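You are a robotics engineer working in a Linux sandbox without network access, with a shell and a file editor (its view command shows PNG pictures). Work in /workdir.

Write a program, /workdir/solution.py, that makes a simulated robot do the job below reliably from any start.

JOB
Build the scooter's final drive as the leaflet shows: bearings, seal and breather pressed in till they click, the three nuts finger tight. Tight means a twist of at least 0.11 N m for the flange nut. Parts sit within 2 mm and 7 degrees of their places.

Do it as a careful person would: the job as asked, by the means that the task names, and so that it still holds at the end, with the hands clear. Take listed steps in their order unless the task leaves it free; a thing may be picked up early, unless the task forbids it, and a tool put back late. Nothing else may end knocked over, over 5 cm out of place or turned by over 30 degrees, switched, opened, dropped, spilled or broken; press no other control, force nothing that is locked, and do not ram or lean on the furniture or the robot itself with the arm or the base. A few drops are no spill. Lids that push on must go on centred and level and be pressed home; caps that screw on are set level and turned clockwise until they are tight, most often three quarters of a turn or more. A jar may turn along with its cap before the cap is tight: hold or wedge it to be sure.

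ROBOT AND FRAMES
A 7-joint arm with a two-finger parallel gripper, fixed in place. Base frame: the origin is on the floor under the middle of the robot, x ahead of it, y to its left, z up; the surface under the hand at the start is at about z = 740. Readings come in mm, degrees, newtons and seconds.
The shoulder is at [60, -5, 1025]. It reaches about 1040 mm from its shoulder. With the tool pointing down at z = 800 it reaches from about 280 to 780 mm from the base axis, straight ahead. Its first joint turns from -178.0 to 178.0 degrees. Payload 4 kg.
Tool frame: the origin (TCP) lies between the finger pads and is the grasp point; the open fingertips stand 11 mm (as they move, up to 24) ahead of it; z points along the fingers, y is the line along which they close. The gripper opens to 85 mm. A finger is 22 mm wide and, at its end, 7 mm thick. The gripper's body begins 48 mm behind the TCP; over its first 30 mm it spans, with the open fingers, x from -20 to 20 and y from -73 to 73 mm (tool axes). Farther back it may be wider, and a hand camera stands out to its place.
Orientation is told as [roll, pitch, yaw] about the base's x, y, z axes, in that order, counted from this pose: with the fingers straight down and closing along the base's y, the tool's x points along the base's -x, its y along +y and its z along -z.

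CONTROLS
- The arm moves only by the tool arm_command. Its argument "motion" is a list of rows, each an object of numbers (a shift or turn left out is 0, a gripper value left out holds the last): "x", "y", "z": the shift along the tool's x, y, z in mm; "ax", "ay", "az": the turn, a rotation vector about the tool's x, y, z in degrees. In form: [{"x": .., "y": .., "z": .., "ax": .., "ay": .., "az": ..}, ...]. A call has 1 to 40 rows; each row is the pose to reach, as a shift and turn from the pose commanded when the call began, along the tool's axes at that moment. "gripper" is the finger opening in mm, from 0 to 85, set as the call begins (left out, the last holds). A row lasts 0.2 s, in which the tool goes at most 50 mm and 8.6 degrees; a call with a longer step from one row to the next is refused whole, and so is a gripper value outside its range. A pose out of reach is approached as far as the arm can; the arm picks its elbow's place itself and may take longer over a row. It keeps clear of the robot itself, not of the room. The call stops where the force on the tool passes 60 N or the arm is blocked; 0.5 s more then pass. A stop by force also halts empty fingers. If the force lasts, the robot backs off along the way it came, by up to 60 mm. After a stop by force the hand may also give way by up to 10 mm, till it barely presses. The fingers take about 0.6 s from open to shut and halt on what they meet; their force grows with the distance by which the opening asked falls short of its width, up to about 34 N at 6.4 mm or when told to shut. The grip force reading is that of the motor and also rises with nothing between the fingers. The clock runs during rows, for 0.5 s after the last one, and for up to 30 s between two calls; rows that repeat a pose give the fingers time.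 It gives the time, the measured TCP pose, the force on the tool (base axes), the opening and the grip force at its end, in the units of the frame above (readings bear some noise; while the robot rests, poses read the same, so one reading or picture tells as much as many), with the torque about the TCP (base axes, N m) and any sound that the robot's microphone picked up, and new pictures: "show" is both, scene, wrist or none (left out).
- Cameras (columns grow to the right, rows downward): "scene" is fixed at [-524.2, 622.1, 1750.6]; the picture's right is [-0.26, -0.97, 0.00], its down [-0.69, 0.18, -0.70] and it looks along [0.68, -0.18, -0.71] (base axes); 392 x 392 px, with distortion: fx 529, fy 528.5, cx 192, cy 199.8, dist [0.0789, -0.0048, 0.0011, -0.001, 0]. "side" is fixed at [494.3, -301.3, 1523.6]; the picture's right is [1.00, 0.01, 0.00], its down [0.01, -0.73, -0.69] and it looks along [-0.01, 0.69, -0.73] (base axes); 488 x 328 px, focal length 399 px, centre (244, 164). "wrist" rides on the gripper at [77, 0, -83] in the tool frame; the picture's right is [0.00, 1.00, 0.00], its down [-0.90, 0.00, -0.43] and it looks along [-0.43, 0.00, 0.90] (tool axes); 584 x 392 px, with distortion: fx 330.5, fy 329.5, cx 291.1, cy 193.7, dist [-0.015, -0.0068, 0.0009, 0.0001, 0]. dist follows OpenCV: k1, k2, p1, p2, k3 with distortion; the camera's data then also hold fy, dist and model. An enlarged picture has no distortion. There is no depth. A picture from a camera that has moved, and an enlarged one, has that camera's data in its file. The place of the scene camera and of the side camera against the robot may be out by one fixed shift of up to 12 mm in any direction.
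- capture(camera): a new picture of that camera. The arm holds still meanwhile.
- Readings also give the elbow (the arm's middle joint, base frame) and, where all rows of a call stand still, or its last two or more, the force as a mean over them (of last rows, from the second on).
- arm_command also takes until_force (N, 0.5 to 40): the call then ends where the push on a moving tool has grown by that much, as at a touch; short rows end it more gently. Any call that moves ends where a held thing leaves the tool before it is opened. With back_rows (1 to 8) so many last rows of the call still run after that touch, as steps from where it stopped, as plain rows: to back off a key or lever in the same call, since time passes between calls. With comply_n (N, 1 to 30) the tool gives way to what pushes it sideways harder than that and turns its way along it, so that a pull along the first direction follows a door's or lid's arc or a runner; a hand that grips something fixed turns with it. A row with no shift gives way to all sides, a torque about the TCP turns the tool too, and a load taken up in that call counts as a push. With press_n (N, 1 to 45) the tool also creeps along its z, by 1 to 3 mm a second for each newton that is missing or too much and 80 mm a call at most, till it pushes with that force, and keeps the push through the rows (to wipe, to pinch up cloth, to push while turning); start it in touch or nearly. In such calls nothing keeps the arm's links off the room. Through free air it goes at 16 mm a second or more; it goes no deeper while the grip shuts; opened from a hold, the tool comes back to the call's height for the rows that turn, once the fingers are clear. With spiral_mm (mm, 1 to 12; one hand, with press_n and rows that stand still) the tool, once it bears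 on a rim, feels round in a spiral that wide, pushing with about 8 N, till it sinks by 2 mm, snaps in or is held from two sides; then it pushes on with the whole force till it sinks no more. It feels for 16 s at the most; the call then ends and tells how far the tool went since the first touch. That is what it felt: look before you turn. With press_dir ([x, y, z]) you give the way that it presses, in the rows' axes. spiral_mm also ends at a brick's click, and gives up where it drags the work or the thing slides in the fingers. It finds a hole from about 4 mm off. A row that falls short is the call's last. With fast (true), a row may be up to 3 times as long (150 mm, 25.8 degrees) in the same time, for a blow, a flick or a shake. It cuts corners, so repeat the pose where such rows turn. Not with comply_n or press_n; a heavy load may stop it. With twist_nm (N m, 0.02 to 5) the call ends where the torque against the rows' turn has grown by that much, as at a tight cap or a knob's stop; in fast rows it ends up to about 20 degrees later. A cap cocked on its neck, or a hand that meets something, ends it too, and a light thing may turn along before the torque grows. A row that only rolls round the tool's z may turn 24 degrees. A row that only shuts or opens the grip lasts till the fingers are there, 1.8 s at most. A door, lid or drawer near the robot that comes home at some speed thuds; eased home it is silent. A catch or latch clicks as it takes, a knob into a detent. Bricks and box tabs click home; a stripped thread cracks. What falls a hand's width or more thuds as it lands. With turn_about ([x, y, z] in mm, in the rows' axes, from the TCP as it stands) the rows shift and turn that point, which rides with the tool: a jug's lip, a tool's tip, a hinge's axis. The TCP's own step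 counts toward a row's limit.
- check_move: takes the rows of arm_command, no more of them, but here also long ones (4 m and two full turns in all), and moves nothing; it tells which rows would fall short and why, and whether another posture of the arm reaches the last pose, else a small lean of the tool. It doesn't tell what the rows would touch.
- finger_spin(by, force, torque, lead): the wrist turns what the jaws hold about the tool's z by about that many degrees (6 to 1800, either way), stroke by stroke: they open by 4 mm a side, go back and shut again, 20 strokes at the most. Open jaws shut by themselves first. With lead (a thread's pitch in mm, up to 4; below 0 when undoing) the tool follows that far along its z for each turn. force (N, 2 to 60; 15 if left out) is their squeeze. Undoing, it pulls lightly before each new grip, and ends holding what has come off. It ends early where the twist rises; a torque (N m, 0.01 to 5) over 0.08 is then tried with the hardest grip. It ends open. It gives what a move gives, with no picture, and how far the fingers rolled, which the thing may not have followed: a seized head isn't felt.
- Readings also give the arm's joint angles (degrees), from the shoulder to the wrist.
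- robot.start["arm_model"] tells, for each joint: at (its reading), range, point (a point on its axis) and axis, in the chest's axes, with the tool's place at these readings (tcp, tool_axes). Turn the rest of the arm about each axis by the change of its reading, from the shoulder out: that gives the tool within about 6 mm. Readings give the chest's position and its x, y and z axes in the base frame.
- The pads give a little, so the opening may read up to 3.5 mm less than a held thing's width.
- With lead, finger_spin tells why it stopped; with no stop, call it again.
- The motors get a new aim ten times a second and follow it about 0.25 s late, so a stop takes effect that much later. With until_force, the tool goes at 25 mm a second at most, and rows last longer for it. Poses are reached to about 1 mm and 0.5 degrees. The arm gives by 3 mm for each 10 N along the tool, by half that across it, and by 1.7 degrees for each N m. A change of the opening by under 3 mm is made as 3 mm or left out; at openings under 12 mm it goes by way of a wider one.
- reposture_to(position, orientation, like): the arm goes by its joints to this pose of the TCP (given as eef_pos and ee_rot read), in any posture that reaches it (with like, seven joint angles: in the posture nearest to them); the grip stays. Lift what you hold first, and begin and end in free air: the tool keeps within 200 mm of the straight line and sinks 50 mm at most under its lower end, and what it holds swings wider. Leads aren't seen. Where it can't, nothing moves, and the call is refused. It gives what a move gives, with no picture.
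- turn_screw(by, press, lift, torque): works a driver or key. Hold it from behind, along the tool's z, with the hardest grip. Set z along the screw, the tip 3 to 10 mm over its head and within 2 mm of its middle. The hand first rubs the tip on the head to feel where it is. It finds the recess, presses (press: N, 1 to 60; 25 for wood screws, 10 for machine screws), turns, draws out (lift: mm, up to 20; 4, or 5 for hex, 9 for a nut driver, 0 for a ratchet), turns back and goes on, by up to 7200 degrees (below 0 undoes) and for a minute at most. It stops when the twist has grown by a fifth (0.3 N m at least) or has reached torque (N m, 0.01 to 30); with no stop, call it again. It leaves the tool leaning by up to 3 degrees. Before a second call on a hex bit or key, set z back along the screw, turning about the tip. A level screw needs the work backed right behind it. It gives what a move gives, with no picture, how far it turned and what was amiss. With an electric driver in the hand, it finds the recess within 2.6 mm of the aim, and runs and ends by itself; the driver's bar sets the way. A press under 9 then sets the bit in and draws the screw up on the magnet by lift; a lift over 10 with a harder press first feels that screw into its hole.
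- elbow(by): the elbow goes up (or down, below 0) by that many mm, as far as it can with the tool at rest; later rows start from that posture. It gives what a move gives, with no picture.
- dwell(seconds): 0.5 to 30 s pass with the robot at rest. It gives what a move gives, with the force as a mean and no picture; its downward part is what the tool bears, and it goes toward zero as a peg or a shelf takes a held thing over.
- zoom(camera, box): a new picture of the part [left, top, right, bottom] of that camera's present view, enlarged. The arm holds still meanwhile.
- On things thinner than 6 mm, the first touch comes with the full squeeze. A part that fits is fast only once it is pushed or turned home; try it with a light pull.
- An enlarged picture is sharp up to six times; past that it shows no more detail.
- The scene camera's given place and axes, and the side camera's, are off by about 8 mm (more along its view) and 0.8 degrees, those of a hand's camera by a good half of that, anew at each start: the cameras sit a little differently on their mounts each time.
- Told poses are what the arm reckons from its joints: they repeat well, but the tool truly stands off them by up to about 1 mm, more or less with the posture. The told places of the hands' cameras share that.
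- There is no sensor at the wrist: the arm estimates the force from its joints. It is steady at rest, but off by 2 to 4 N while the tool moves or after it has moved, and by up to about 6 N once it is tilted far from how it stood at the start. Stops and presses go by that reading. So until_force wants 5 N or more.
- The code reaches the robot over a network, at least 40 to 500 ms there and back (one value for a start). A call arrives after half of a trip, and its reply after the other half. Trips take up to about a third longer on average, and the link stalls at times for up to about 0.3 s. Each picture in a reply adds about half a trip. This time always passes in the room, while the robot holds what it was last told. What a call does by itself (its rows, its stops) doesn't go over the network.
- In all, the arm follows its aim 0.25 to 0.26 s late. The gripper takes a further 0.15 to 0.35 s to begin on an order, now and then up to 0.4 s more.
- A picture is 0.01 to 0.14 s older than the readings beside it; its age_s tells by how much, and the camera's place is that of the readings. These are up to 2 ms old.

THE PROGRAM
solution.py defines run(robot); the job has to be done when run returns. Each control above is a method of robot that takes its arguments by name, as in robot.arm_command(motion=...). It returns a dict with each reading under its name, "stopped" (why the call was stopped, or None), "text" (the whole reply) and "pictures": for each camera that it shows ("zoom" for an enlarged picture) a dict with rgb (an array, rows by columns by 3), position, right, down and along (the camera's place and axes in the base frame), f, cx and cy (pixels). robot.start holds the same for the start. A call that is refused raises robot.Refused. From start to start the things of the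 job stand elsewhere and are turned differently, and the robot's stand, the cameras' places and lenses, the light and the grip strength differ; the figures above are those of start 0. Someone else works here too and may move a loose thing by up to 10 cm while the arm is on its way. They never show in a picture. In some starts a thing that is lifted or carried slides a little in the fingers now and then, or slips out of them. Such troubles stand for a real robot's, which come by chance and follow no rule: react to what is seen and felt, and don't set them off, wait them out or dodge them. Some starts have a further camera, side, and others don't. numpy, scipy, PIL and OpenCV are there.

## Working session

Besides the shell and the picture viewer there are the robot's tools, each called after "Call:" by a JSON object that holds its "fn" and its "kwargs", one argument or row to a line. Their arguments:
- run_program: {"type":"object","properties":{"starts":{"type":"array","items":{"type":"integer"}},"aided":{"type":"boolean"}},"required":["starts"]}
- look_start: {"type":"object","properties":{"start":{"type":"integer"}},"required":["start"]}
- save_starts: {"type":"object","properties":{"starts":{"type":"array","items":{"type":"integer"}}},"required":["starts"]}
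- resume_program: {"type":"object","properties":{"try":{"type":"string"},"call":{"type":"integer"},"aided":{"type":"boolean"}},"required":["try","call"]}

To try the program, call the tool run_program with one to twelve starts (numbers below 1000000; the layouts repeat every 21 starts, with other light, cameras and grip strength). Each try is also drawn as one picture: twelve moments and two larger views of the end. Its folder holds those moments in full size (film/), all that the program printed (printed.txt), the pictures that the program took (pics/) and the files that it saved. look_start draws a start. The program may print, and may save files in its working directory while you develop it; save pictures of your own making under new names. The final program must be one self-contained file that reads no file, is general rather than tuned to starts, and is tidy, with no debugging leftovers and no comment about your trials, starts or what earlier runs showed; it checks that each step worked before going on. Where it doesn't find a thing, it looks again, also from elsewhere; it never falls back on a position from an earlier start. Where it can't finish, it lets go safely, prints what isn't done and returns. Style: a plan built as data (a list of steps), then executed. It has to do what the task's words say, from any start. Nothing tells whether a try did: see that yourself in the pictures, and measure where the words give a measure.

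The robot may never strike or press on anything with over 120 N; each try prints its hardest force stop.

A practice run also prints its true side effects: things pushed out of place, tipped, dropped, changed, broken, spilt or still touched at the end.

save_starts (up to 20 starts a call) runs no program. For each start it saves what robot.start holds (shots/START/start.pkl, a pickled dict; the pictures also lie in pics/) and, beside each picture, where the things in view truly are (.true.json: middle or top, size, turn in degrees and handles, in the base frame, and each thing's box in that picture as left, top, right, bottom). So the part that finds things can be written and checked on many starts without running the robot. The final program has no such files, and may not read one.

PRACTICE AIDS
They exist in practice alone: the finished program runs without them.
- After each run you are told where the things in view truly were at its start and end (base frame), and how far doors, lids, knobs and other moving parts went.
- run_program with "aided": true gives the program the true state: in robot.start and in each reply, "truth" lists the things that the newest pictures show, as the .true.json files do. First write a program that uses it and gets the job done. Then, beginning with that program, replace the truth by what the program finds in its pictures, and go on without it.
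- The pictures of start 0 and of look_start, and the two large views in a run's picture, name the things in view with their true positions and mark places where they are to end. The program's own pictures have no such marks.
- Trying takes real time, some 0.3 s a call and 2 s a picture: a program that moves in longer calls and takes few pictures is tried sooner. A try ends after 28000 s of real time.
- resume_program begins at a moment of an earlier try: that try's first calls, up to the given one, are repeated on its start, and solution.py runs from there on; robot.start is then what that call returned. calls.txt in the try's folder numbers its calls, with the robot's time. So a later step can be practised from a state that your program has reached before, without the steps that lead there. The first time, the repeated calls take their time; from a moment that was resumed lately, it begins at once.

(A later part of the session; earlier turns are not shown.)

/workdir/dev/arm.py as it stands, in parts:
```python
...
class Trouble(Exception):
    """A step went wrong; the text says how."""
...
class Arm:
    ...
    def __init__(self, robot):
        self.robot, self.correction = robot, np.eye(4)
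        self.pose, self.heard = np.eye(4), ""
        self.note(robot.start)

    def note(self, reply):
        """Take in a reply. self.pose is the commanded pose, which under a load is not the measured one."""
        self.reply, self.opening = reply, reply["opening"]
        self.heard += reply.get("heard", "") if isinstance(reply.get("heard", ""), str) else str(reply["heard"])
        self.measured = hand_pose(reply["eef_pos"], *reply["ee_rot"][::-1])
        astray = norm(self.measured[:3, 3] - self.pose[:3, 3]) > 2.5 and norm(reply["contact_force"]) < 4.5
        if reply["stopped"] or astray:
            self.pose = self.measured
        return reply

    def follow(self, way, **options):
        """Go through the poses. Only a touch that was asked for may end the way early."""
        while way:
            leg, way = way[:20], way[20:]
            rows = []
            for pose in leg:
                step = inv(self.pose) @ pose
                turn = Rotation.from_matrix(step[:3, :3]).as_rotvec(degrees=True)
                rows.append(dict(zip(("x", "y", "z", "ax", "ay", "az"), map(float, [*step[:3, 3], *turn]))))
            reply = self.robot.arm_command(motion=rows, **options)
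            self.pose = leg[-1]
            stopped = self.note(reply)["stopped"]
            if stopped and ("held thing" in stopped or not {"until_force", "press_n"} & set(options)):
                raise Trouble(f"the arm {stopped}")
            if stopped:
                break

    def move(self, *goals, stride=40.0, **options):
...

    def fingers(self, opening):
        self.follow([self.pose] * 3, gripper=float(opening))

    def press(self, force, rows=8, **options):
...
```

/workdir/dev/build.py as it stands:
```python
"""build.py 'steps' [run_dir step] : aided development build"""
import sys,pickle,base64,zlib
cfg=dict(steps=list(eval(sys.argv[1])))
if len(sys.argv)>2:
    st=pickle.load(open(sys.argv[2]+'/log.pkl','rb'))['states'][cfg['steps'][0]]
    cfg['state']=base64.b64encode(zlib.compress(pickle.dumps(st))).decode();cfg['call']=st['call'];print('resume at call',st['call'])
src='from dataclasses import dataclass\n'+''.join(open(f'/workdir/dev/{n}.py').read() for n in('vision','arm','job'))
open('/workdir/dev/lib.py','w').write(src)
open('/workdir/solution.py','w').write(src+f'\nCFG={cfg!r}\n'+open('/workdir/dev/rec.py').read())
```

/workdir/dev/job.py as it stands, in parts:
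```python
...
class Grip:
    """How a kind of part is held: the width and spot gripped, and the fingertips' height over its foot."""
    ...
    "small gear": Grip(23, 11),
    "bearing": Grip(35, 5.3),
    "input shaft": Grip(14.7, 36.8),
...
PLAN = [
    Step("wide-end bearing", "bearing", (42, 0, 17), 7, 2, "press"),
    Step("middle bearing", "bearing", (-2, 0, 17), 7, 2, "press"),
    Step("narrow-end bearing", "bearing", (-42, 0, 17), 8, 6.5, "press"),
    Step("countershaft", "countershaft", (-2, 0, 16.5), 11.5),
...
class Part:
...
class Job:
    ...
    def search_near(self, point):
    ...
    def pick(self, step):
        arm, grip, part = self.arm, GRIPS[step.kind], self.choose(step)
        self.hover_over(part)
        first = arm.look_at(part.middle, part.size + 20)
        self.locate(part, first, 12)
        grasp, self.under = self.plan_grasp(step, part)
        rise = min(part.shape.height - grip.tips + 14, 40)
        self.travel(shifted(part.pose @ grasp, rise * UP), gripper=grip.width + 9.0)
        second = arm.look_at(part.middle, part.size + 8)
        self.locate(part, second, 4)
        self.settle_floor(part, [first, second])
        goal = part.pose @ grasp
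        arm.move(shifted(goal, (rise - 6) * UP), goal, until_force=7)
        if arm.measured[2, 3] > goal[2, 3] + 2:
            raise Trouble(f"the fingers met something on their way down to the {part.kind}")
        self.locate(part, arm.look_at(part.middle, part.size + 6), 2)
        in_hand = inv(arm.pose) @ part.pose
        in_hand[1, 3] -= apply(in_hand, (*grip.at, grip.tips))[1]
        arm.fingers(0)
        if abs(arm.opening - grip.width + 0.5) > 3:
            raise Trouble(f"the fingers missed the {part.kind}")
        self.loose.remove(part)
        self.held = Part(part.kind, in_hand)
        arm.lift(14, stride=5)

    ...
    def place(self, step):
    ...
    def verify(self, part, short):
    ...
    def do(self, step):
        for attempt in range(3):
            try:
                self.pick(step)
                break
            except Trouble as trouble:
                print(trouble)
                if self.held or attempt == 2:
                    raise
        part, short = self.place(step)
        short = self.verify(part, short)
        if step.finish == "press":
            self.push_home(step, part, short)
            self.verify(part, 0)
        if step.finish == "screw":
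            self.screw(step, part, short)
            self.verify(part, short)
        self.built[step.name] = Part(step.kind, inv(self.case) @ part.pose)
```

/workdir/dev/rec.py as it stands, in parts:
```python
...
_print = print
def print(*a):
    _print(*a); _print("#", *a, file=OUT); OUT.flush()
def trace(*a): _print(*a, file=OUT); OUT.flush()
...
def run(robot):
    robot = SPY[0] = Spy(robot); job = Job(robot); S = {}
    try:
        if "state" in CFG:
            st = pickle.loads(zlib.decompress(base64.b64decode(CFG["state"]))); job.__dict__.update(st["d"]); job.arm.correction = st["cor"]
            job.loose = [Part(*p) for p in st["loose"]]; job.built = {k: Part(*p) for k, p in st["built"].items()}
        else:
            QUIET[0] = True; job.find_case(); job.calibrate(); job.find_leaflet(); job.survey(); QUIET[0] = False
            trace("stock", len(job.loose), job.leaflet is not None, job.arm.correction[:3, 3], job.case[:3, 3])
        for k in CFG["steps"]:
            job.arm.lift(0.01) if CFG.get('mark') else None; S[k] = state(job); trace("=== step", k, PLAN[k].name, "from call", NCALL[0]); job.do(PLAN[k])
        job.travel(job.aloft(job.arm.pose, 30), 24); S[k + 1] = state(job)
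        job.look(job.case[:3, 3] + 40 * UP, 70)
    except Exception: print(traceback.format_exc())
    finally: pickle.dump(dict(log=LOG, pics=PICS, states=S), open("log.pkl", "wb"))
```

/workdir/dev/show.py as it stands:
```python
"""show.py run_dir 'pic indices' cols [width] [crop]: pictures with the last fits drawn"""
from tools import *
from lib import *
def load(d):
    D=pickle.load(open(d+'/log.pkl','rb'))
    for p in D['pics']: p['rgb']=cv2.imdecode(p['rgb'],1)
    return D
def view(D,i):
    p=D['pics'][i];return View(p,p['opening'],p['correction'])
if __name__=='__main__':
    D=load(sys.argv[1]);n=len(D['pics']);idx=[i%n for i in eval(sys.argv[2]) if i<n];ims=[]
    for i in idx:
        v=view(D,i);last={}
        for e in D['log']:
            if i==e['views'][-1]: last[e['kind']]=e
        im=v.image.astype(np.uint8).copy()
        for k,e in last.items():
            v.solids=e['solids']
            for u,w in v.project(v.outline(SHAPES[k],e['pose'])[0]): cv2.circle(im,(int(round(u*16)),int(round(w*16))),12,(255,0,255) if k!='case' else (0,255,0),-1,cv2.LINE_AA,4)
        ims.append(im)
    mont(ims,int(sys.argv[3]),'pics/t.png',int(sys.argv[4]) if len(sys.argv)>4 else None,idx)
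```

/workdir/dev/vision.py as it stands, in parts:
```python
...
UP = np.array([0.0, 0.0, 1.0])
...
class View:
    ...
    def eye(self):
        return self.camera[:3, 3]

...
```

Call:
{"fn": "run_program", "kwargs": {
  "starts": [1,3,7,9]
}}

```text
start 1: the program ran to its end; ended at 191 s after 104 calls; force stops 0; side effects: none; picture: runs/010_start1/film.png
truly, at the start (base frame, mm): gear case on its stand middle [393.0, -414.0, 783.0], turned -136.0 degrees; dark countershaft middle [208.0, -528.0, 770.0], turned -131.0 degrees; long output shaft middle [162.0, -581.0, 785.0], turned -131.0 degrees; golden input shaft middle [117.0, -634.0, 770.0], turned -131.0 degrees; large final gear middle [122.0, -472.0, 754.0], turned -131.0 degrees; smaller counter gear middle [37.0, -519.0, 752.0], turned -85.0 degrees; bronze collar middle [303.0, -634.0, 744.0], turned 129.0 degrees; countershaft washer middle [71.0, -688.0, 752.0], turned -131.0 degrees; case dowel middle [19.0, -643.0, 755.0], turned -131.0 degrees; case dowel middle [-26.0, -605.0, 755.0], turned -131.0 degrees; green case gasket middle [473.0, -122.0, 752.0], turned -131.0 degrees; gear case cover middle [583.0, -219.0, 774.0], turned -131.0 degrees; ball bearing middle [220.0, -779.0, 745.0], turned 78.0 degrees; ball bearing middle [226.0, -600.0, 749.0], turned 157.0 degrees; ball bearing middle [168.0, -679.0, 749.0], turned -131.0 degrees; flange nut middle [702.0, -142.0, 750.0], turned -131.0 degrees
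truly, at the end (base frame, mm): gear case on its stand middle [393.0, -414.0, 783.0], turned -136.0 degrees; dark countershaft middle [208.0, -528.0, 770.0], turned -131.0 degrees; long output shaft middle [162.0, -581.0, 785.0], turned -131.0 degrees; golden input shaft middle [117.0, -634.0, 770.0], turned -131.0 degrees; large final gear middle [122.0, -472.0, 754.0], turned -131.0 degrees; smaller counter gear middle [37.0, -519.0, 752.0], turned -85.0 degrees; bronze collar middle [303.0, -634.0, 744.0], turned 129.0 degrees; countershaft washer middle [71.0, -688.0, 752.0], turned -131.0 degrees; case dowel middle [19.0, -643.0, 755.0], turned -131.0 degrees; case dowel middle [-26.0, -605.0, 755.0], turned -131.0 degrees; green case gasket middle [473.0, -122.0, 752.0], turned -131.0 degrees; gear case cover middle [583.0, -219.0, 774.0], turned -131.0 degrees; ball bearing middle [363.0, -443.0, 763.0], turned 123.0 degrees; ball bearing middle [423.0, -385.0, 763.0], turned -119.0 degrees; ball bearing middle [394.0, -412.0, 763.0], turned -138.0 degrees; flange nut middle [702.0, -142.0, 750.0], turned -131.0 degrees
the fingers missed the bearing
wide-end bearing worth 4.9 short 2.6 [-1.3, -2.2, 2.2]
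  sits [42.  -0.  18.1] tilt 0.2 match [0.91]
  pressed to -0.5
  sits [42.   0.  17.2] tilt 0.2 match [0.91]
middle bearing worth 4.3 short 2.3 [1.1, -3.0, 0.2]
  sits [-2.  -0.  18.3] tilt 0.2 match [0.92]
  pressed to -0.6
  sits [-2.  -0.  16.6] tilt 0.1 match [0.92]
narrow-end bearing worth 4.6 short 6.4 [-0.6, -1.2, 1.5]
  sits [-42.    0.   18.9] tilt 0.2 match [0.82]
Traceback (most recent call last):
  File "solution.py", line 1212, in run
    job.arm.lift(0.01) if CFG.get('mark') else None; S[k] = state(job); trace("=== step", k, PLAN[k].name, "from call", NCALL[0]); job.do(PLAN[k])
                                                                                                                                   ~~~~~~^^^^^^^^^
  File "solution.py", line 1148, in do
    self.push_home(step, part, short)
    ~~~~~~~~~~~~~~^^^^^^^^^^^^^^^^^^^
  File "solution.py", line 1118, in push_home
    deepest = arm.press(30)
  File "solution.py", line 687, in press
    self.lift(load / 1.8, stride=8)
    ~~~~~~~~~^^^^^^^^^^^^^^^^^^^^^^
  File "solution.py", line 674, in lift
    self.move(shifted(self.pose, rise * UP), **options)
    ~~~~~~~~~^^^^^^^^^^^^^^^^^^^^^^^^^^^^^^^^^^^^^^^^^^
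  File "solution.py", line 671, in move
    self.follow(way + way[-1:], **options)
    ~~~~~~~~~~~^^^^^^^^^^^^^^^^^^^^^^^^^^^
  File "solution.py", line 657, in follow
    raise Trouble(f"the arm {stopped}")
<run_path>.Trouble: the arm stopped in row 4: the held thing left the tool; the commanded pose is now the measured one

start 3: the program ran to its end; ended at 148 s after 74 calls; force stops 0; side effects: gb bearing1 is still touched; picture: runs/010_start3/film.png
truly, at the start (base frame, mm): gear case on its stand middle [379.0, 485.0, 783.0], turned -52.0 degrees; dark countershaft middle [482.0, 322.0, 770.0], turned -42.0 degrees; long output shaft middle [534.0, 275.0, 785.0], turned -42.0 degrees; golden input shaft middle [585.0, 199.0, 769.0], turned 171.0 degrees; large final gear middle [423.0, 238.0, 754.0], turned -42.0 degrees; smaller counter gear middle [508.0, 119.0, 752.0], turned -52.0 degrees; bronze collar middle [577.0, 443.0, 744.0], turned -101.0 degrees; countershaft washer middle [637.0, 181.0, 752.0], turned -42.0 degrees; green case gasket middle [96.0, 575.0, 752.0], turned -45.0 degrees; gear case cover middle [196.0, 662.0, 774.0], turned -51.0 degrees; ball bearing middle [518.0, 383.0, 749.0], turned -82.0 degrees; ball bearing middle [580.0, 325.0, 749.0], turned -42.0 degrees; ball bearing middle [631.0, 278.0, 749.0], turned -42.0 degrees; flange nut middle [131.0, 803.0, 750.0], turned -45.0 degrees; flange nut middle [92.0, 764.0, 750.0], turned -45.0 degrees; flange nut middle [53.0, 725.0, 750.0], turned -45.0 degrees
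truly, at the end (base frame, mm): gear case on its stand middle [379.0, 485.0, 783.0], turned -52.0 degrees; dark countershaft middle [482.0, 322.0, 770.0], turned -42.0 degrees; long output shaft middle [534.0, 275.0, 785.0], turned -42.0 degrees; golden input shaft middle [585.0, 199.0, 769.0], turned 171.0 degrees; large final gear middle [423.0, 238.0, 754.0], turned -42.0 degrees; smaller counter gear middle [508.0, 119.0, 752.0], turned -52.0 degrees; bronze collar middle [577.0, 443.0, 744.0], turned -101.0 degrees; countershaft washer middle [637.0, 181.0, 752.0], turned -42.0 degrees; green case gasket middle [96.0, 575.0, 752.0], turned -45.0 degrees; gear case cover middle [196.0, 662.0, 774.0], turned -51.0 degrees; ball bearing middle [518.0, 383.0, 749.0], turned -82.0 degrees; ball bearing middle [378.0, 486.0, 763.0], turned 18.0 degrees; ball bearing middle [405.0, 452.0, 763.0], turned -25.0 degrees; flange nut middle [131.0, 803.0, 750.0], turned -45.0 degrees; flange nut middle [92.0, 764.0, 750.0], turned -45.0 degrees; flange nut middle [53.0, 725.0, 750.0], turned -45.0 degrees
wide-end bearing worth 4.6 short 2.3 [0.3, 2.2, 0.1]
  sits [42.   0.  18.3] tilt 0.1 match [0.95]
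  pressed to -0.5
  sits [42.   0.  16.4] tilt 0.2 match [0.93]
middle bearing worth 4.3 short 2.3 [0.5, 0.2, 0.0]
  sits [-2. -0. 19.] tilt 0.2 match [0.86]
Traceback (most recent call last):
  File "solution.py", line 1212, in run
    job.arm.lift(0.01) if CFG.get('mark') else None; S[k] = state(job); trace("=== step", k, PLAN[k].name, "from call", NCALL[0]); job.do(PLAN[k])
                                                                                                                                   ~~~~~~^^^^^^^^^
  File "solution.py", line 1148, in do
    self.push_home(step, part, short)
    ~~~~~~~~~~~~~~^^^^^^^^^^^^^^^^^^^
  File "solution.py", line 1118, in push_home
    deepest = arm.press(30)
  File "solution.py", line 687, in press
    self.lift(load / 1.8, stride=8)
    ~~~~~~~~~^^^^^^^^^^^^^^^^^^^^^^
  File "solution.py", line 674, in lift
    self.move(shifted(self.pose, rise * UP), **options)
    ~~~~~~~~~^^^^^^^^^^^^^^^^^^^^^^^^^^^^^^^^^^^^^^^^^^
  File "solution.py", line 671, in move
    self.follow(way + way[-1:], **options)
    ~~~~~~~~~~~^^^^^^^^^^^^^^^^^^^^^^^^^^^
  File "solution.py", line 657, in follow
    raise Trouble(f"the arm {stopped}")
<run_path>.Trouble: the arm stopped in row 3: the held thing left the tool; the commanded pose is now the measured one

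start 7: the program ran to its end; ended at 113 s after 50 calls; force stops 0; side effects: gb bearing0 is still touched; picture: runs/010_start7/film.png
truly, at the start (base frame, mm): gear case on its stand middle [623.0, -35.0, 783.0], turned 104.0 degrees; dark countershaft middle [590.0, -215.0, 770.0], turned -90.0 degrees; long output shaft middle [590.0, -285.0, 785.0], turned -90.0 degrees; golden input shaft middle [590.0, -355.0, 770.0], turned -90.0 degrees; large final gear middle [488.0, -228.0, 754.0], turned -90.0 degrees; smaller counter gear middle [488.0, -332.0, 752.0], turned -90.0 degrees; bronze collar middle [728.0, -199.0, 744.0], turned -73.0 degrees; countershaft washer middle [590.0, -425.0, 752.0], turned -90.0 degrees; case dowel middle [522.0, -425.0, 755.0], turned -90.0 degrees; case dowel middle [462.0, -425.0, 755.0], turned -90.0 degrees; green case gasket middle [462.0, 275.0, 752.0], turned -90.0 degrees; gear case cover middle [609.0, 275.0, 774.0], turned -90.0 degrees; ball bearing middle [724.0, -368.0, 745.0], turned -70.0 degrees; ball bearing middle [658.0, -285.0, 749.0], turned -90.0 degrees; ball bearing middle [643.0, -377.0, 749.0], turned -47.0 degrees; flange nut middle [647.0, 410.0, 750.0], turned -90.0 degrees
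truly, at the end (base frame, mm): gear case on its stand middle [623.0, -35.0, 783.0], turned 104.0 degrees; dark countershaft middle [590.0, -215.0, 770.0], turned -90.0 degrees; long output shaft middle [590.0, -285.0, 785.0], turned -90.0 degrees; golden input shaft middle [590.0, -355.0, 770.0], turned -90.0 degrees; large final gear middle [488.0, -228.0, 754.0], turned -90.0 degrees; smaller counter gear middle [488.0, -332.0, 752.0], turned -90.0 degrees; bronze collar middle [728.0, -199.0, 744.0], turned -73.0 degrees; countershaft washer middle [590.0, -425.0, 752.0], turned -90.0 degrees; green case gasket middle [462.0, 275.0, 752.0], turned -90.0 degrees; gear case cover middle [609.0, 275.0, 774.0], turned -90.0 degrees; ball bearing middle [742.0, -350.0, 745.0], turned -67.0 degrees; ball bearing middle [658.0, -285.0, 749.0], turned -90.0 degrees; ball bearing middle [643.0, -377.0, 749.0], turned -47.0 degrees; flange nut middle [647.0, 410.0, 750.0], turned -90.0 degrees; flange nut middle [592.0, 411.0, 750.0], turned -90.0 degrees; flange nut middle [537.0, 411.0, 750.0], turned -90.0 degrees
the fingers missed the bearing
the bearing is no longer where it was
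the fingers missed the bearing
Traceback (most recent call last):
  File "solution.py", line 1212, in run
    job.arm.lift(0.01) if CFG.get('mark') else None; S[k] = state(job); trace("=== step", k, PLAN[k].name, "from call", NCALL[0]); job.do(PLAN[k])
                                                                                                                                   ~~~~~~^^^^^^^^^
  File "solution.py", line 1139, in do
    self.pick(step)
    ~~~~~~~~~^^^^^^
  File "solution.py", line 1056, in pick
    raise Trouble(f"the fingers missed the {part.kind}")
<run_path>.Trouble: the fingers missed the bearing

start 9: the program ran to its end; ended at 203 s after 95 calls; force stops 0; side effects: none; picture: runs/010_start9/film.png
truly, at the start (base frame, mm): gear case on its stand middle [526.0, 435.0, 783.0], turned -38.0 degrees; dark countershaft middle [655.0, 259.0, 770.0], turned -49.0 degrees; long output shaft middle [701.0, 206.0, 785.0], turned -49.0 degrees; golden input shaft middle [711.0, 142.0, 769.0], turned -151.0 degrees; large final gear middle [587.0, 182.0, 754.0], turned -49.0 degrees; smaller counter gear middle [655.0, 104.0, 752.0], turned -49.0 degrees; bronze collar middle [876.0, 306.0, 744.0], turned 77.0 degrees; countershaft washer middle [793.0, 100.0, 752.0], turned -49.0 degrees; case dowel middle [741.0, 55.0, 755.0], turned -49.0 degrees; case dowel middle [696.0, 16.0, 755.0], turned -49.0 degrees; green case gasket middle [243.0, 519.0, 752.0], turned -37.0 degrees; gear case cover middle [332.0, 636.0, 774.0], turned -37.0 degrees; ball bearing middle [707.0, 303.0, 749.0], turned -49.0 degrees; ball bearing middle [775.0, 256.0, 749.0], turned -148.0 degrees; ball bearing middle [558.0, 117.0, 749.0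], turned -138.0 degrees; flange nut middle [247.0, 749.0, 750.0], turned -37.0 degrees
truly, at the end (base frame, mm): gear case on its stand middle [526.0, 435.0, 783.0], turned -38.0 degrees; dark countershaft middle [655.0, 259.0, 770.0], turned -49.0 degrees; long output shaft middle [701.0, 206.0, 785.0], turned -49.0 degrees; golden input shaft middle [711.0, 142.0, 769.0], turned -151.0 degrees; large final gear middle [587.0, 182.0, 754.0], turned -49.0 degrees; smaller counter gear middle [655.0, 104.0, 752.0], turned -49.0 degrees; bronze collar middle [876.0, 306.0, 744.0], turned 77.0 degrees; countershaft washer middle [793.0, 100.0, 752.0], turned -49.0 degrees; case dowel middle [741.0, 55.0, 755.0], turned -49.0 degrees; case dowel middle [696.0, 16.0, 755.0], turned -49.0 degrees; green case gasket middle [243.0, 519.0, 752.0], turned -37.0 degrees; gear case cover middle [332.0, 636.0, 774.0], turned -37.0 degrees; ball bearing middle [524.0, 436.0, 763.0], turned -80.0 degrees; ball bearing middle [559.0, 409.0, 763.0], turned -112.0 degrees; ball bearing middle [426.0, 360.0, 745.0], turned -109.0 degrees; flange nut middle [247.0, 749.0, 750.0], turned -37.0 degrees
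wide-end bearing worth 4.9 short 1.9 [1.1, -0.8, 1.0]
  sits [42.  -0.  18.1] tilt 0.1 match [0.93]
  pressed to -0.5
  sits [42.  -0.  16.8] tilt 0.0 match [0.91]
the bearing is no longer where it was
middle bearing worth 4.5 short 2.3 [-0.2, -2.4, 0.9]
  sits [-2.  -0.  18.8] tilt 0.2 match [0.93]
  pressed to -0.6
  sits [-2.  -0.  16.8] tilt 0.1 match [0.95]
Traceback (most recent call last):
  File "solution.py", line 1212, in run
    job.arm.lift(0.01) if CFG.get('mark') else None; S[k] = state(job); trace("=== step", k, PLAN[k].name, "from call", NCALL[0]); job.do(PLAN[k])
                                                                                                                                   ~~~~~~^^^^^^^^^
  File "solution.py", line 1145, in do
    part, short = self.place(step)
                  ~~~~~~~~~~^^^^^^
  File "solution.py", line 1085, in place
    self.travel(self.aloft(goal, self.under), self.under)
    ~~~~~~~~~~~^^^^^^^^^^^^^^^^^^^^^^^^^^^^^^^^^^^^^^^^^^
  File "solution.py", line 877, in travel
    self.arm.move(*way, goal, **options)
    ~~~~~~~~~~~~~^^^^^^^^^^^^^^^^^^^^^^^
  File "solution.py", line 671, in move
    self.follow(way + way[-1:], **options)
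    ~~~~~~~~~~~^^^^^^^^^^^^^^^^^^^^^^^^^^^
  File "solution.py", line 657, in follow
    raise Trouble(f"the arm {stopped}")
<run_path>.Trouble: the arm stopped in row 13: the held thing left the tool; the commanded pose is now the measured one
```

```bash
cd /workdir; for s in 1 7; do echo "--- $s"; sed -n '/=== step 0/,$p' runs/010_start$s/trace.txt | cut -c1-210 | head -17; done; echo "--- 9"; sed -n '/=== step 2/,$p' runs/010_start9/trace.txt | cut -c1-210 | sed -n 8,18p; echo "--- 3"; grep -B3 -A1 "held thing" runs/010_start3/trace.txt | cut -c1-210 | head -5
```

```text
--- 1
=== step 0 wide-end bearing from call 30
31 arm 13 {'gripper': 70.0} t 85.8 [168.2, -732.8, 872.3] [-0.2, 9.6, 98.2] F [-1.3, -1.6, 2.2] w 70.0 0.0 
32 zoom pic 17
   fit bearing [17] [ 220.77 -779.43  740.72] d [-0.04  0.03 -0.  ] yaw 2.9 tilt 0.0 q 0.93
33 arm 7 {'gripper': 44.0} t 88.3 [220.1, -777.1, 792.3] [0.4, 21.0, 107.8] F [0.1, -1.2, 1.4] w 44.5 0.0 
34 zoom pic 18
   fit bearing [18] [ 220.99 -779.13  740.72] d [-0.28 -0.21 -0.  ] yaw 4.8 tilt 0.0 q 0.96
   fit bearing [17, 18] [ 221.   -779.84  744.92] d [-0.35  0.45  0.  ] yaw 5.0 tilt 0.0 q 0.79
   fit bearing [17, 18] [ 220.88 -779.24  740.72] d [-0.11 -0.11 -0.  ] yaw 4.9 tilt 0.0 q 0.96
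   fit bearing [18] [ 220.99 -779.15  740.72] d [ 0.1  0.1 -0. ] yaw 5.1 tilt 0.0 q 0.96
35 arm 3 {'until_force': 7} t 90.6 [220.4, -776.0, 771.9] [-0.1, 20.7, 110.3] F [-0.1, -0.4, 1.2] w 43.9 0.1 
36 zoom pic 19
   fit bearing [19] [ 221.   -779.07  740.72] d [ 0.01  0.08 -0.  ] yaw 5.8 tilt 0.0 q 0.95
37 arm 3 {'gripper': 0.0} t 92.9 [221.2, -777.3, 777.6] [-0.1, 21.0, 110.3] F [0.4, -0.4, 6.6] w 0.0 27.0 
# the fingers missed the bearing
38 arm 7 {'gripper': 70.0} t 95.0 [168.5, -732.5, 874.6] [-0.1, 10.0, 98.3] F [0.0, -1.2, 1.4] w 70.4 0.1 
39 zoom pic 20
--- 7
=== step 0 wide-end bearing from call 30
31 arm 12 {'gripper': 70.0} t 88.9 [658.5, -379.7, 874.7] [0.2, 4.9, 147.8] F [-0.2, 0.7, -2.0] w 70.1 0.1 
32 zoom pic 17
   fit bearing [17] [ 724.11 -367.95  741.28] d [ 0.18 -0.1   0.  ] yaw 0.5 tilt 0.0 q 0.94
33 arm 6 {'gripper': 44.0} t 91.3 [723.0, -367.0, 791.6] [-0.1, 14.9, 150.3] F [-1.7, 0.3, -0.4] w 43.9 0.1 
34 zoom pic 18
   fit bearing [18] [ 724.05 -367.9   741.28] d [-0.06  0.06 -0.  ] yaw 2.8 tilt 0.0 q 0.95
   fit bearing [17, 18] [ 724.78 -368.71  745.48] d [-0.58 -0.11 -0.  ] yaw 2.9 tilt 0.0 q 0.81
   fit bearing [17, 18] [ 724.07 -367.94  741.28] d [ 0.02 -0.05 -0.  ] yaw 2.9 tilt 0.0 q 0.95
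   fit bearing [18] [ 724.05 -367.91  741.28] d [-0.02  0.04 -0.  ] yaw 3.1 tilt 0.0 q 0.95
35 arm 3 {'until_force': 7} t 93.6 [722.8, -368.1, 772.1] [0.0, 14.9, 153.3] F [-1.4, -1.1, 1.4] w 43.9 0.0 
36 zoom pic 19
   fit bearing [19] [ 724.2  -367.7   741.28] d [ 0.15 -0.29 -0.  ] yaw 4.2 tilt 0.0 q 0.94
37 arm 3 {'gripper': 0.0} t 96.0 [722.3, -368.1, 771.6] [-0.3, 14.9, 153.3] F [-1.5, -1.6, -2.1] w 0.0 31.8 
# the fingers missed the bearing
38 arm 6 {'gripper': 70.0} t 97.9 [658.5, -380.0, 875.9] [0.1, 5.2, 148.0] F [-0.3, -0.5, -0.7] w 70.3 0.1 
39 zoom pic 20
--- 9
   fit bearing [35, 36] [558.81 116.55 744.79] d [ 0.03 -0.05 -0.  ] yaw 1.7 tilt 0.0 q 0.98
   fit bearing [35, 36] [556.14 115.47 740.59] d [-0.37 -0.25  0.  ] yaw 1.5 tilt 0.0 q 0.74
   fit bearing [36] [558.78 116.6  744.79] d [-0.03  0.05 -0.  ] yaw 1.8 tilt 0.0 q 0.98
91 arm 3 {'until_force': 7} t 195.1 [558.5, 116.3, 772.9] [0.0, -0.1, -163.0] F [1.2, 0.7, 1.5] w 44.5 0.1 
92 zoom pic 37
   fit bearing [37] [559.07 116.92 744.79] d [-0.21 -0.17 -0.  ] yaw 2.9 tilt 0.0 q 0.97
93 arm 3 {'gripper': 0.0} t 198.0 [558.8, 116.3, 773.1] [0.0, 0.0, -163.0] F [1.1, 0.4, 1.3] w 34.7 40.0 
94 arm 4 {} t 199.8 [559.2, 116.8, 787.4] [0.0, 0.0, -163.0] F [0.6, 0.9, -0.6] w 34.7 40.6 
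95 arm 20 {} t 203.1 [421.1, 384.7, 879.5] [-0.1, -0.1, -136.8] F [1.1, -1.7, 0.2] w 0.0 31.2 heard: thud|stopped in row 13: the held thing left the tool; the commanded pose is now the measured one
# Traceback (most recent call last):
  File "solution.py", line 1212, in run
--- 3
71 arm 2 {'gripper': 18.0} t 141.6 [376.6, 486.1, 804.6] [0.0, -0.2, -84.8] F [0.4, 0.6, 0.6] w 18.5 0.0 
72 arm 2 {'until_force': 8} t 143.2 [377.6, 486.0, 792.5] [0.1, -0.1, -84.8] F [-0.3, -0.7, 7.5] w 18.5 0.2 
73 arm 8 {'press_n': 30.0} t 146.0 [381.2, 487.1, 791.3] [0.2, 0.2, -85.0] F [0.0, -5.7, 28.0] w 19.2 3.4 heard: snap
74 arm 3 {} t 147.9 [380.2, 486.6, 791.5] [0.3, 0.3, -85.0] F [0.1, -0.2, 1.0] w 17.8 0.0 stopped in row 3: the held thing left the tool; the commanded pose is now the measured one
# Traceback (most recent call last):
```

```bash
cd /workdir; python3 - <<'E'
s=open('dev/arm.py').read()
s=s.replace('''            if stopped and ("held thing" in stopped or not {"until_force", "press_n"} & set(options)):
                raise Trouble(f"the arm {stopped}")
            if stopped:
                break
''','''            if stopped and "held thing" in stopped:
                if self.holding:
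                    self.holding = False
                    raise Trouble("the part slipped out of the fingers")
            elif stopped and not {"until_force", "press_n"} & set(options):
                raise Trouble(f"the arm {stopped}")
            if stopped:
                break
''')
s=s.replace('''        self.pose, self.heard = np.eye(4), ""
''','''        self.pose, self.holding = np.eye(4), False
''')
s=s.replace('''        self.heard += reply.get("heard", "") if isinstance(reply.get("heard", ""), str) else str(reply["heard"])
''','')
s=s.replace('''    def fingers(self, opening):
''','''    def fingers(self, opening):
        self.holding = False
''')
open('dev/arm.py','w').write(s)
s=open('dev/job.py').read()
s=s.replace('"bearing": Grip(35, 5.3)','"bearing": Grip(35, 2.2)').replace('17), 7, 2, "press")','17), 7, 5, "press")').replace('17), 8, 6.5, "press")','17), 10, 10, "press")')
s=s.replace("        self.held = Part(part.kind, in_hand)\n","        self.held, arm.holding = Part(part.kind, in_hand), True\n")
a=s.index("        for attempt in range(3):");b=s.index("        short = self.verify(part, short)")
s=s[:a]+'''        for attempt in range(4):
            try:
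                self.pick(step)
                part, short = self.place(step)
                break
            except Trouble as trouble:
                print(step.name, trouble)
                if self.arm.holding or attempt == 3:
                    raise
                if self.held:
                    point, self.held = self.arm.pose[:3, 3] * (1, 1, 0) + self.floor * UP, None
                    self.search_near(point)
'''+s[b:]
open('dev/job.py','w').write(s)
s=open('dev/rec.py').read()
s=s.replace('''    _print(*a); _print("#", *a, file=OUT); OUT.flush()''','''    _print("#", *a, file=OUT); OUT.flush()''')
s=s.replace("except Exception: print(traceback.format_exc())","except Exception as e: print(traceback.format_exc()); _print('END', k if S else -1, repr(e)[:150])")
open('dev/rec.py','w').write(s)
E
python3 dev/build.py "range(0,19)"
```

```text
(no output)
```

Call:
{"fn": "run_program", "kwargs": {
  "starts": [1,3,7,9]
}}

```text
start 1: the program ran to its end; ended at 374 s after 232 calls; force stops 0; side effects: none; picture: runs/011_start1/film.png
truly, at the start (base frame, mm): gear case on its stand middle [393.0, -414.0, 783.0], turned -136.0 degrees; dark countershaft middle [208.0, -528.0, 770.0], turned -131.0 degrees; long output shaft middle [162.0, -581.0, 785.0], turned -131.0 degrees; golden input shaft middle [117.0, -634.0, 770.0], turned -131.0 degrees; large final gear middle [122.0, -472.0, 754.0], turned -131.0 degrees; smaller counter gear middle [37.0, -519.0, 752.0], turned -85.0 degrees; bronze collar middle [303.0, -634.0, 744.0], turned 129.0 degrees; countershaft washer middle [71.0, -688.0, 752.0], turned -131.0 degrees; case dowel middle [19.0, -643.0, 755.0], turned -131.0 degrees; case dowel middle [-26.0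, -605.0, 755.0], turned -131.0 degrees; green case gasket middle [473.0, -122.0, 752.0], turned -131.0 degrees; gear case cover middle [583.0, -219.0, 774.0], turned -131.0 degrees; ball bearing middle [220.0, -779.0, 745.0], turned 78.0 degrees; ball bearing middle [226.0, -600.0, 749.0], turned 157.0 degrees; ball bearing middle [168.0, -679.0, 749.0], turned -131.0 degrees; flange nut middle [702.0, -142.0, 750.0], turned -131.0 degrees
truly, at the end (base frame, mm): gear case on its stand middle [393.0, -414.0, 783.0], turned -136.0 degrees; dark countershaft middle [394.0, -413.0, 783.0], turned -104.0 degrees; long output shaft middle [363.0, -444.0, 798.0], turned -116.0 degrees; golden input shaft middle [423.0, -385.0, 783.0], turned -136.0 degrees; large final gear middle [363.0, -444.0, 781.0], turned -108.0 degrees; smaller counter gear middle [394.0, -413.0, 790.0], turned -91.0 degrees; bronze collar middle [363.0, -443.0, 795.0], turned 144.0 degrees; countershaft washer middle [61.0, -687.0, 750.0], turned -144.0 degrees; case dowel middle [20.0, -643.0, 755.0], turned -131.0 degrees; case dowel middle [-26.0, -604.0, 755.0], turned -131.0 degrees; green case gasket middle [473.0, -122.0, 752.0], turned -131.0 degrees; gear case cover middle [583.0, -219.0, 774.0], turned -131.0 degrees; ball bearing middle [363.0, -443.0, 763.0], turned 114.0 degrees; ball bearing middle [423.0, -385.0, 763.0], turned -116.0 degrees; ball bearing middle [394.0, -412.0, 763.0], turned -153.0 degrees; flange nut middle [702.0, -142.0, 750.0], turned -131.0 degrees
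END 9 Trouble('the washer is no longer where it was')

start 3: the program ran to its end; ended at 369 s after 227 calls; force stops 0; side effects: none; picture: runs/011_start3/film.png
truly, at the start (base frame, mm): gear case on its stand middle [379.0, 485.0, 783.0], turned -52.0 degrees; dark countershaft middle [482.0, 322.0, 770.0], turned -42.0 degrees; long output shaft middle [534.0, 275.0, 785.0], turned -42.0 degrees; golden input shaft middle [585.0, 199.0, 769.0], turned 171.0 degrees; large final gear middle [423.0, 238.0, 754.0], turned -42.0 degrees; smaller counter gear middle [508.0, 119.0, 752.0], turned -52.0 degrees; bronze collar middle [577.0, 443.0, 744.0], turned -101.0 degrees; countershaft washer middle [637.0, 181.0, 752.0], turned -42.0 degrees; green case gasket middle [96.0, 575.0, 752.0], turned -45.0 degrees; gear case cover middle [196.0, 662.0, 774.0], turned -51.0 degrees; ball bearing middle [518.0, 383.0, 749.0], turned -82.0 degrees; ball bearing middle [580.0, 325.0, 749.0], turned -42.0 degrees; ball bearing middle [631.0, 278.0, 749.0], turned -42.0 degrees; flange nut middle [131.0, 803.0, 750.0], turned -45.0 degrees; flange nut middle [92.0, 764.0, 750.0], turned -45.0 degrees; flange nut middle [53.0, 725.0, 750.0], turned -45.0 degrees
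truly, at the end (base frame, mm): gear case on its stand middle [379.0, 485.0, 783.0], turned -52.0 degrees; dark countershaft middle [378.0, 486.0, 783.0], turned -22.0 degrees; long output shaft middle [405.0, 452.0, 798.0], turned -20.0 degrees; golden input shaft middle [353.0, 518.0, 783.0], turned -126.0 degrees; large final gear middle [405.0, 452.0, 781.0], turned -35.0 degrees; smaller counter gear middle [378.0, 486.0, 790.0], turned 25.0 degrees; bronze collar middle [405.0, 451.0, 795.0], turned -64.0 degrees; countershaft washer middle [633.0, 192.0, 750.0], turned -24.0 degrees; case dowel middle [592.0, 131.0, 755.0], turned -42.0 degrees; case dowel middle [551.0, 86.0, 755.0], turned -42.0 degrees; green case gasket middle [96.0, 575.0, 752.0], turned -45.0 degrees; gear case cover middle [196.0, 662.0, 774.0], turned -51.0 degrees; ball bearing middle [353.0, 517.0, 763.0], turned -33.0 degrees; ball bearing middle [378.0, 486.0, 763.0], turned 20.0 degrees; ball bearing middle [405.0, 452.0, 763.0], turned -24.0 degrees; flange nut middle [131.0, 803.0, 750.0], turned -45.0 degrees
END 9 Trouble('the washer is no longer where it was')

start 7: the program ran to its end; ended at 373 s after 230 calls; force stops 0; side effects: none; picture: runs/011_start7/film.png
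truly, at the start (base frame, mm): gear case on its stand middle [623.0, -35.0, 783.0], turned 104.0 degrees; dark countershaft middle [590.0, -215.0, 770.0], turned -90.0 degrees; long output shaft middle [590.0, -285.0, 785.0], turned -90.0 degrees; golden input shaft middle [590.0, -355.0, 770.0], turned -90.0 degrees; large final gear middle [488.0, -228.0, 754.0], turned -90.0 degrees; smaller counter gear middle [488.0, -332.0, 752.0], turned -90.0 degrees; bronze collar middle [728.0, -199.0, 744.0], turned -73.0 degrees; countershaft washer middle [590.0, -425.0, 752.0], turned -90.0 degrees; case dowel middle [522.0, -425.0, 755.0], turned -90.0 degrees; case dowel middle [462.0, -425.0, 755.0], turned -90.0 degrees; green case gasket middle [462.0, 275.0, 752.0], turned -90.0 degrees; gear case cover middle [609.0, 275.0, 774.0], turned -90.0 degrees; ball bearing middle [724.0, -368.0, 745.0], turned -70.0 degrees; ball bearing middle [658.0, -285.0, 749.0], turned -90.0 degrees; ball bearing middle [643.0, -377.0, 749.0], turned -47.0 degrees; flange nut middle [647.0, 410.0, 750.0], turned -90.0 degrees
truly, at the end (base frame, mm): gear case on its stand middle [623.0, -35.0, 783.0], turned 104.0 degrees; dark countershaft middle [623.0, -37.0, 783.0], turned -76.0 degrees; long output shaft middle [612.0, 5.0, 798.0], turned -61.0 degrees; golden input shaft middle [634.0, -76.0, 783.0], turned -89.0 degrees; large final gear middle [612.0, 5.0, 781.0], turned -58.0 degrees; smaller counter gear middle [623.0, -37.0, 790.0], turned -76.0 degrees; bronze collar middle [612.0, 6.0, 795.0], turned -74.0 degrees; countershaft washer middle [601.0, -417.0, 750.0], turned -95.0 degrees; case dowel middle [522.0, -425.0, 755.0], turned -90.0 degrees; green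 case gasket middle [462.0, 275.0, 752.0], turned -90.0 degrees; gear case cover middle [609.0, 275.0, 774.0], turned -90.0 degrees; ball bearing middle [613.0, 5.0, 763.0], turned -47.0 degrees; ball bearing middle [634.0, -76.0, 763.0], turned -113.0 degrees; ball bearing middle [624.0, -37.0, 763.0], turned -69.0 degrees; flange nut middle [647.0, 410.0, 750.0], turned -90.0 degrees; flange nut middle [592.0, 411.0, 750.0], turned -90.0 degrees
END 9 Trouble('the washer is no longer where it was')

start 9: the program ran to its end; ended at 473 s after 254 calls; force stops 0; side effects: none; picture: runs/011_start9/film.png
truly, at the start (base frame, mm): gear case on its stand middle [526.0, 435.0, 783.0], turned -38.0 degrees; dark countershaft middle [655.0, 259.0, 770.0], turned -49.0 degrees; long output shaft middle [701.0, 206.0, 785.0], turned -49.0 degrees; golden input shaft middle [711.0, 142.0, 769.0], turned -151.0 degrees; large final gear middle [587.0, 182.0, 754.0], turned -49.0 degrees; smaller counter gear middle [655.0, 104.0, 752.0], turned -49.0 degrees; bronze collar middle [876.0, 306.0, 744.0], turned 77.0 degrees; countershaft washer middle [793.0, 100.0, 752.0], turned -49.0 degrees; case dowel middle [741.0, 55.0, 755.0], turned -49.0 degrees; case dowel middle [696.0, 16.0, 755.0], turned -49.0 degrees; green case gasket middle [243.0, 519.0, 752.0], turned -37.0 degrees; gear case cover middle [332.0, 636.0, 774.0], turned -37.0 degrees; ball bearing middle [707.0, 303.0, 749.0], turned -49.0 degrees; ball bearing middle [775.0, 256.0, 749.0], turned -148.0 degrees; ball bearing middle [558.0, 117.0, 749.0], turned -138.0 degrees; flange nut middle [247.0, 749.0, 750.0], turned -37.0 degrees
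truly, at the end (base frame, mm): gear case on its stand middle [526.0, 435.0, 783.0], turned -38.0 degrees; dark countershaft middle [524.0, 436.0, 783.0], turned -40.0 degrees; long output shaft middle [559.0, 408.0, 798.0], turned -27.0 degrees; golden input shaft middle [493.0, 461.0, 783.0], turned -158.0 degrees; large final gear middle [559.0, 408.0, 781.0], turned -32.0 degrees; smaller counter gear middle [524.0, 436.0, 790.0], turned 33.0 degrees; bronze collar middle [559.0, 409.0, 795.0], turned 115.0 degrees; countershaft washer middle [791.0, 100.0, 758.0], turned 9.0 degrees; case dowel middle [743.0, 47.0, 755.0], turned -50.0 degrees; case dowel middle [696.0, 9.0, 755.0], turned -50.0 degrees; green case gasket middle [243.0, 519.0, 752.0], turned -37.0 degrees; gear case cover middle [332.0, 636.0, 774.0], turned -37.0 degrees; ball bearing middle [524.0, 436.0, 763.0], turned -82.0 degrees; ball bearing middle [559.0, 409.0, 763.0], turned -113.0 degrees; ball bearing middle [493.0, 461.0, 763.0], turned -168.0 degrees; flange nut middle [247.0, 749.0, 750.0], turned -37.0 degrees
END 9 Trouble('no washer is to be seen')
```

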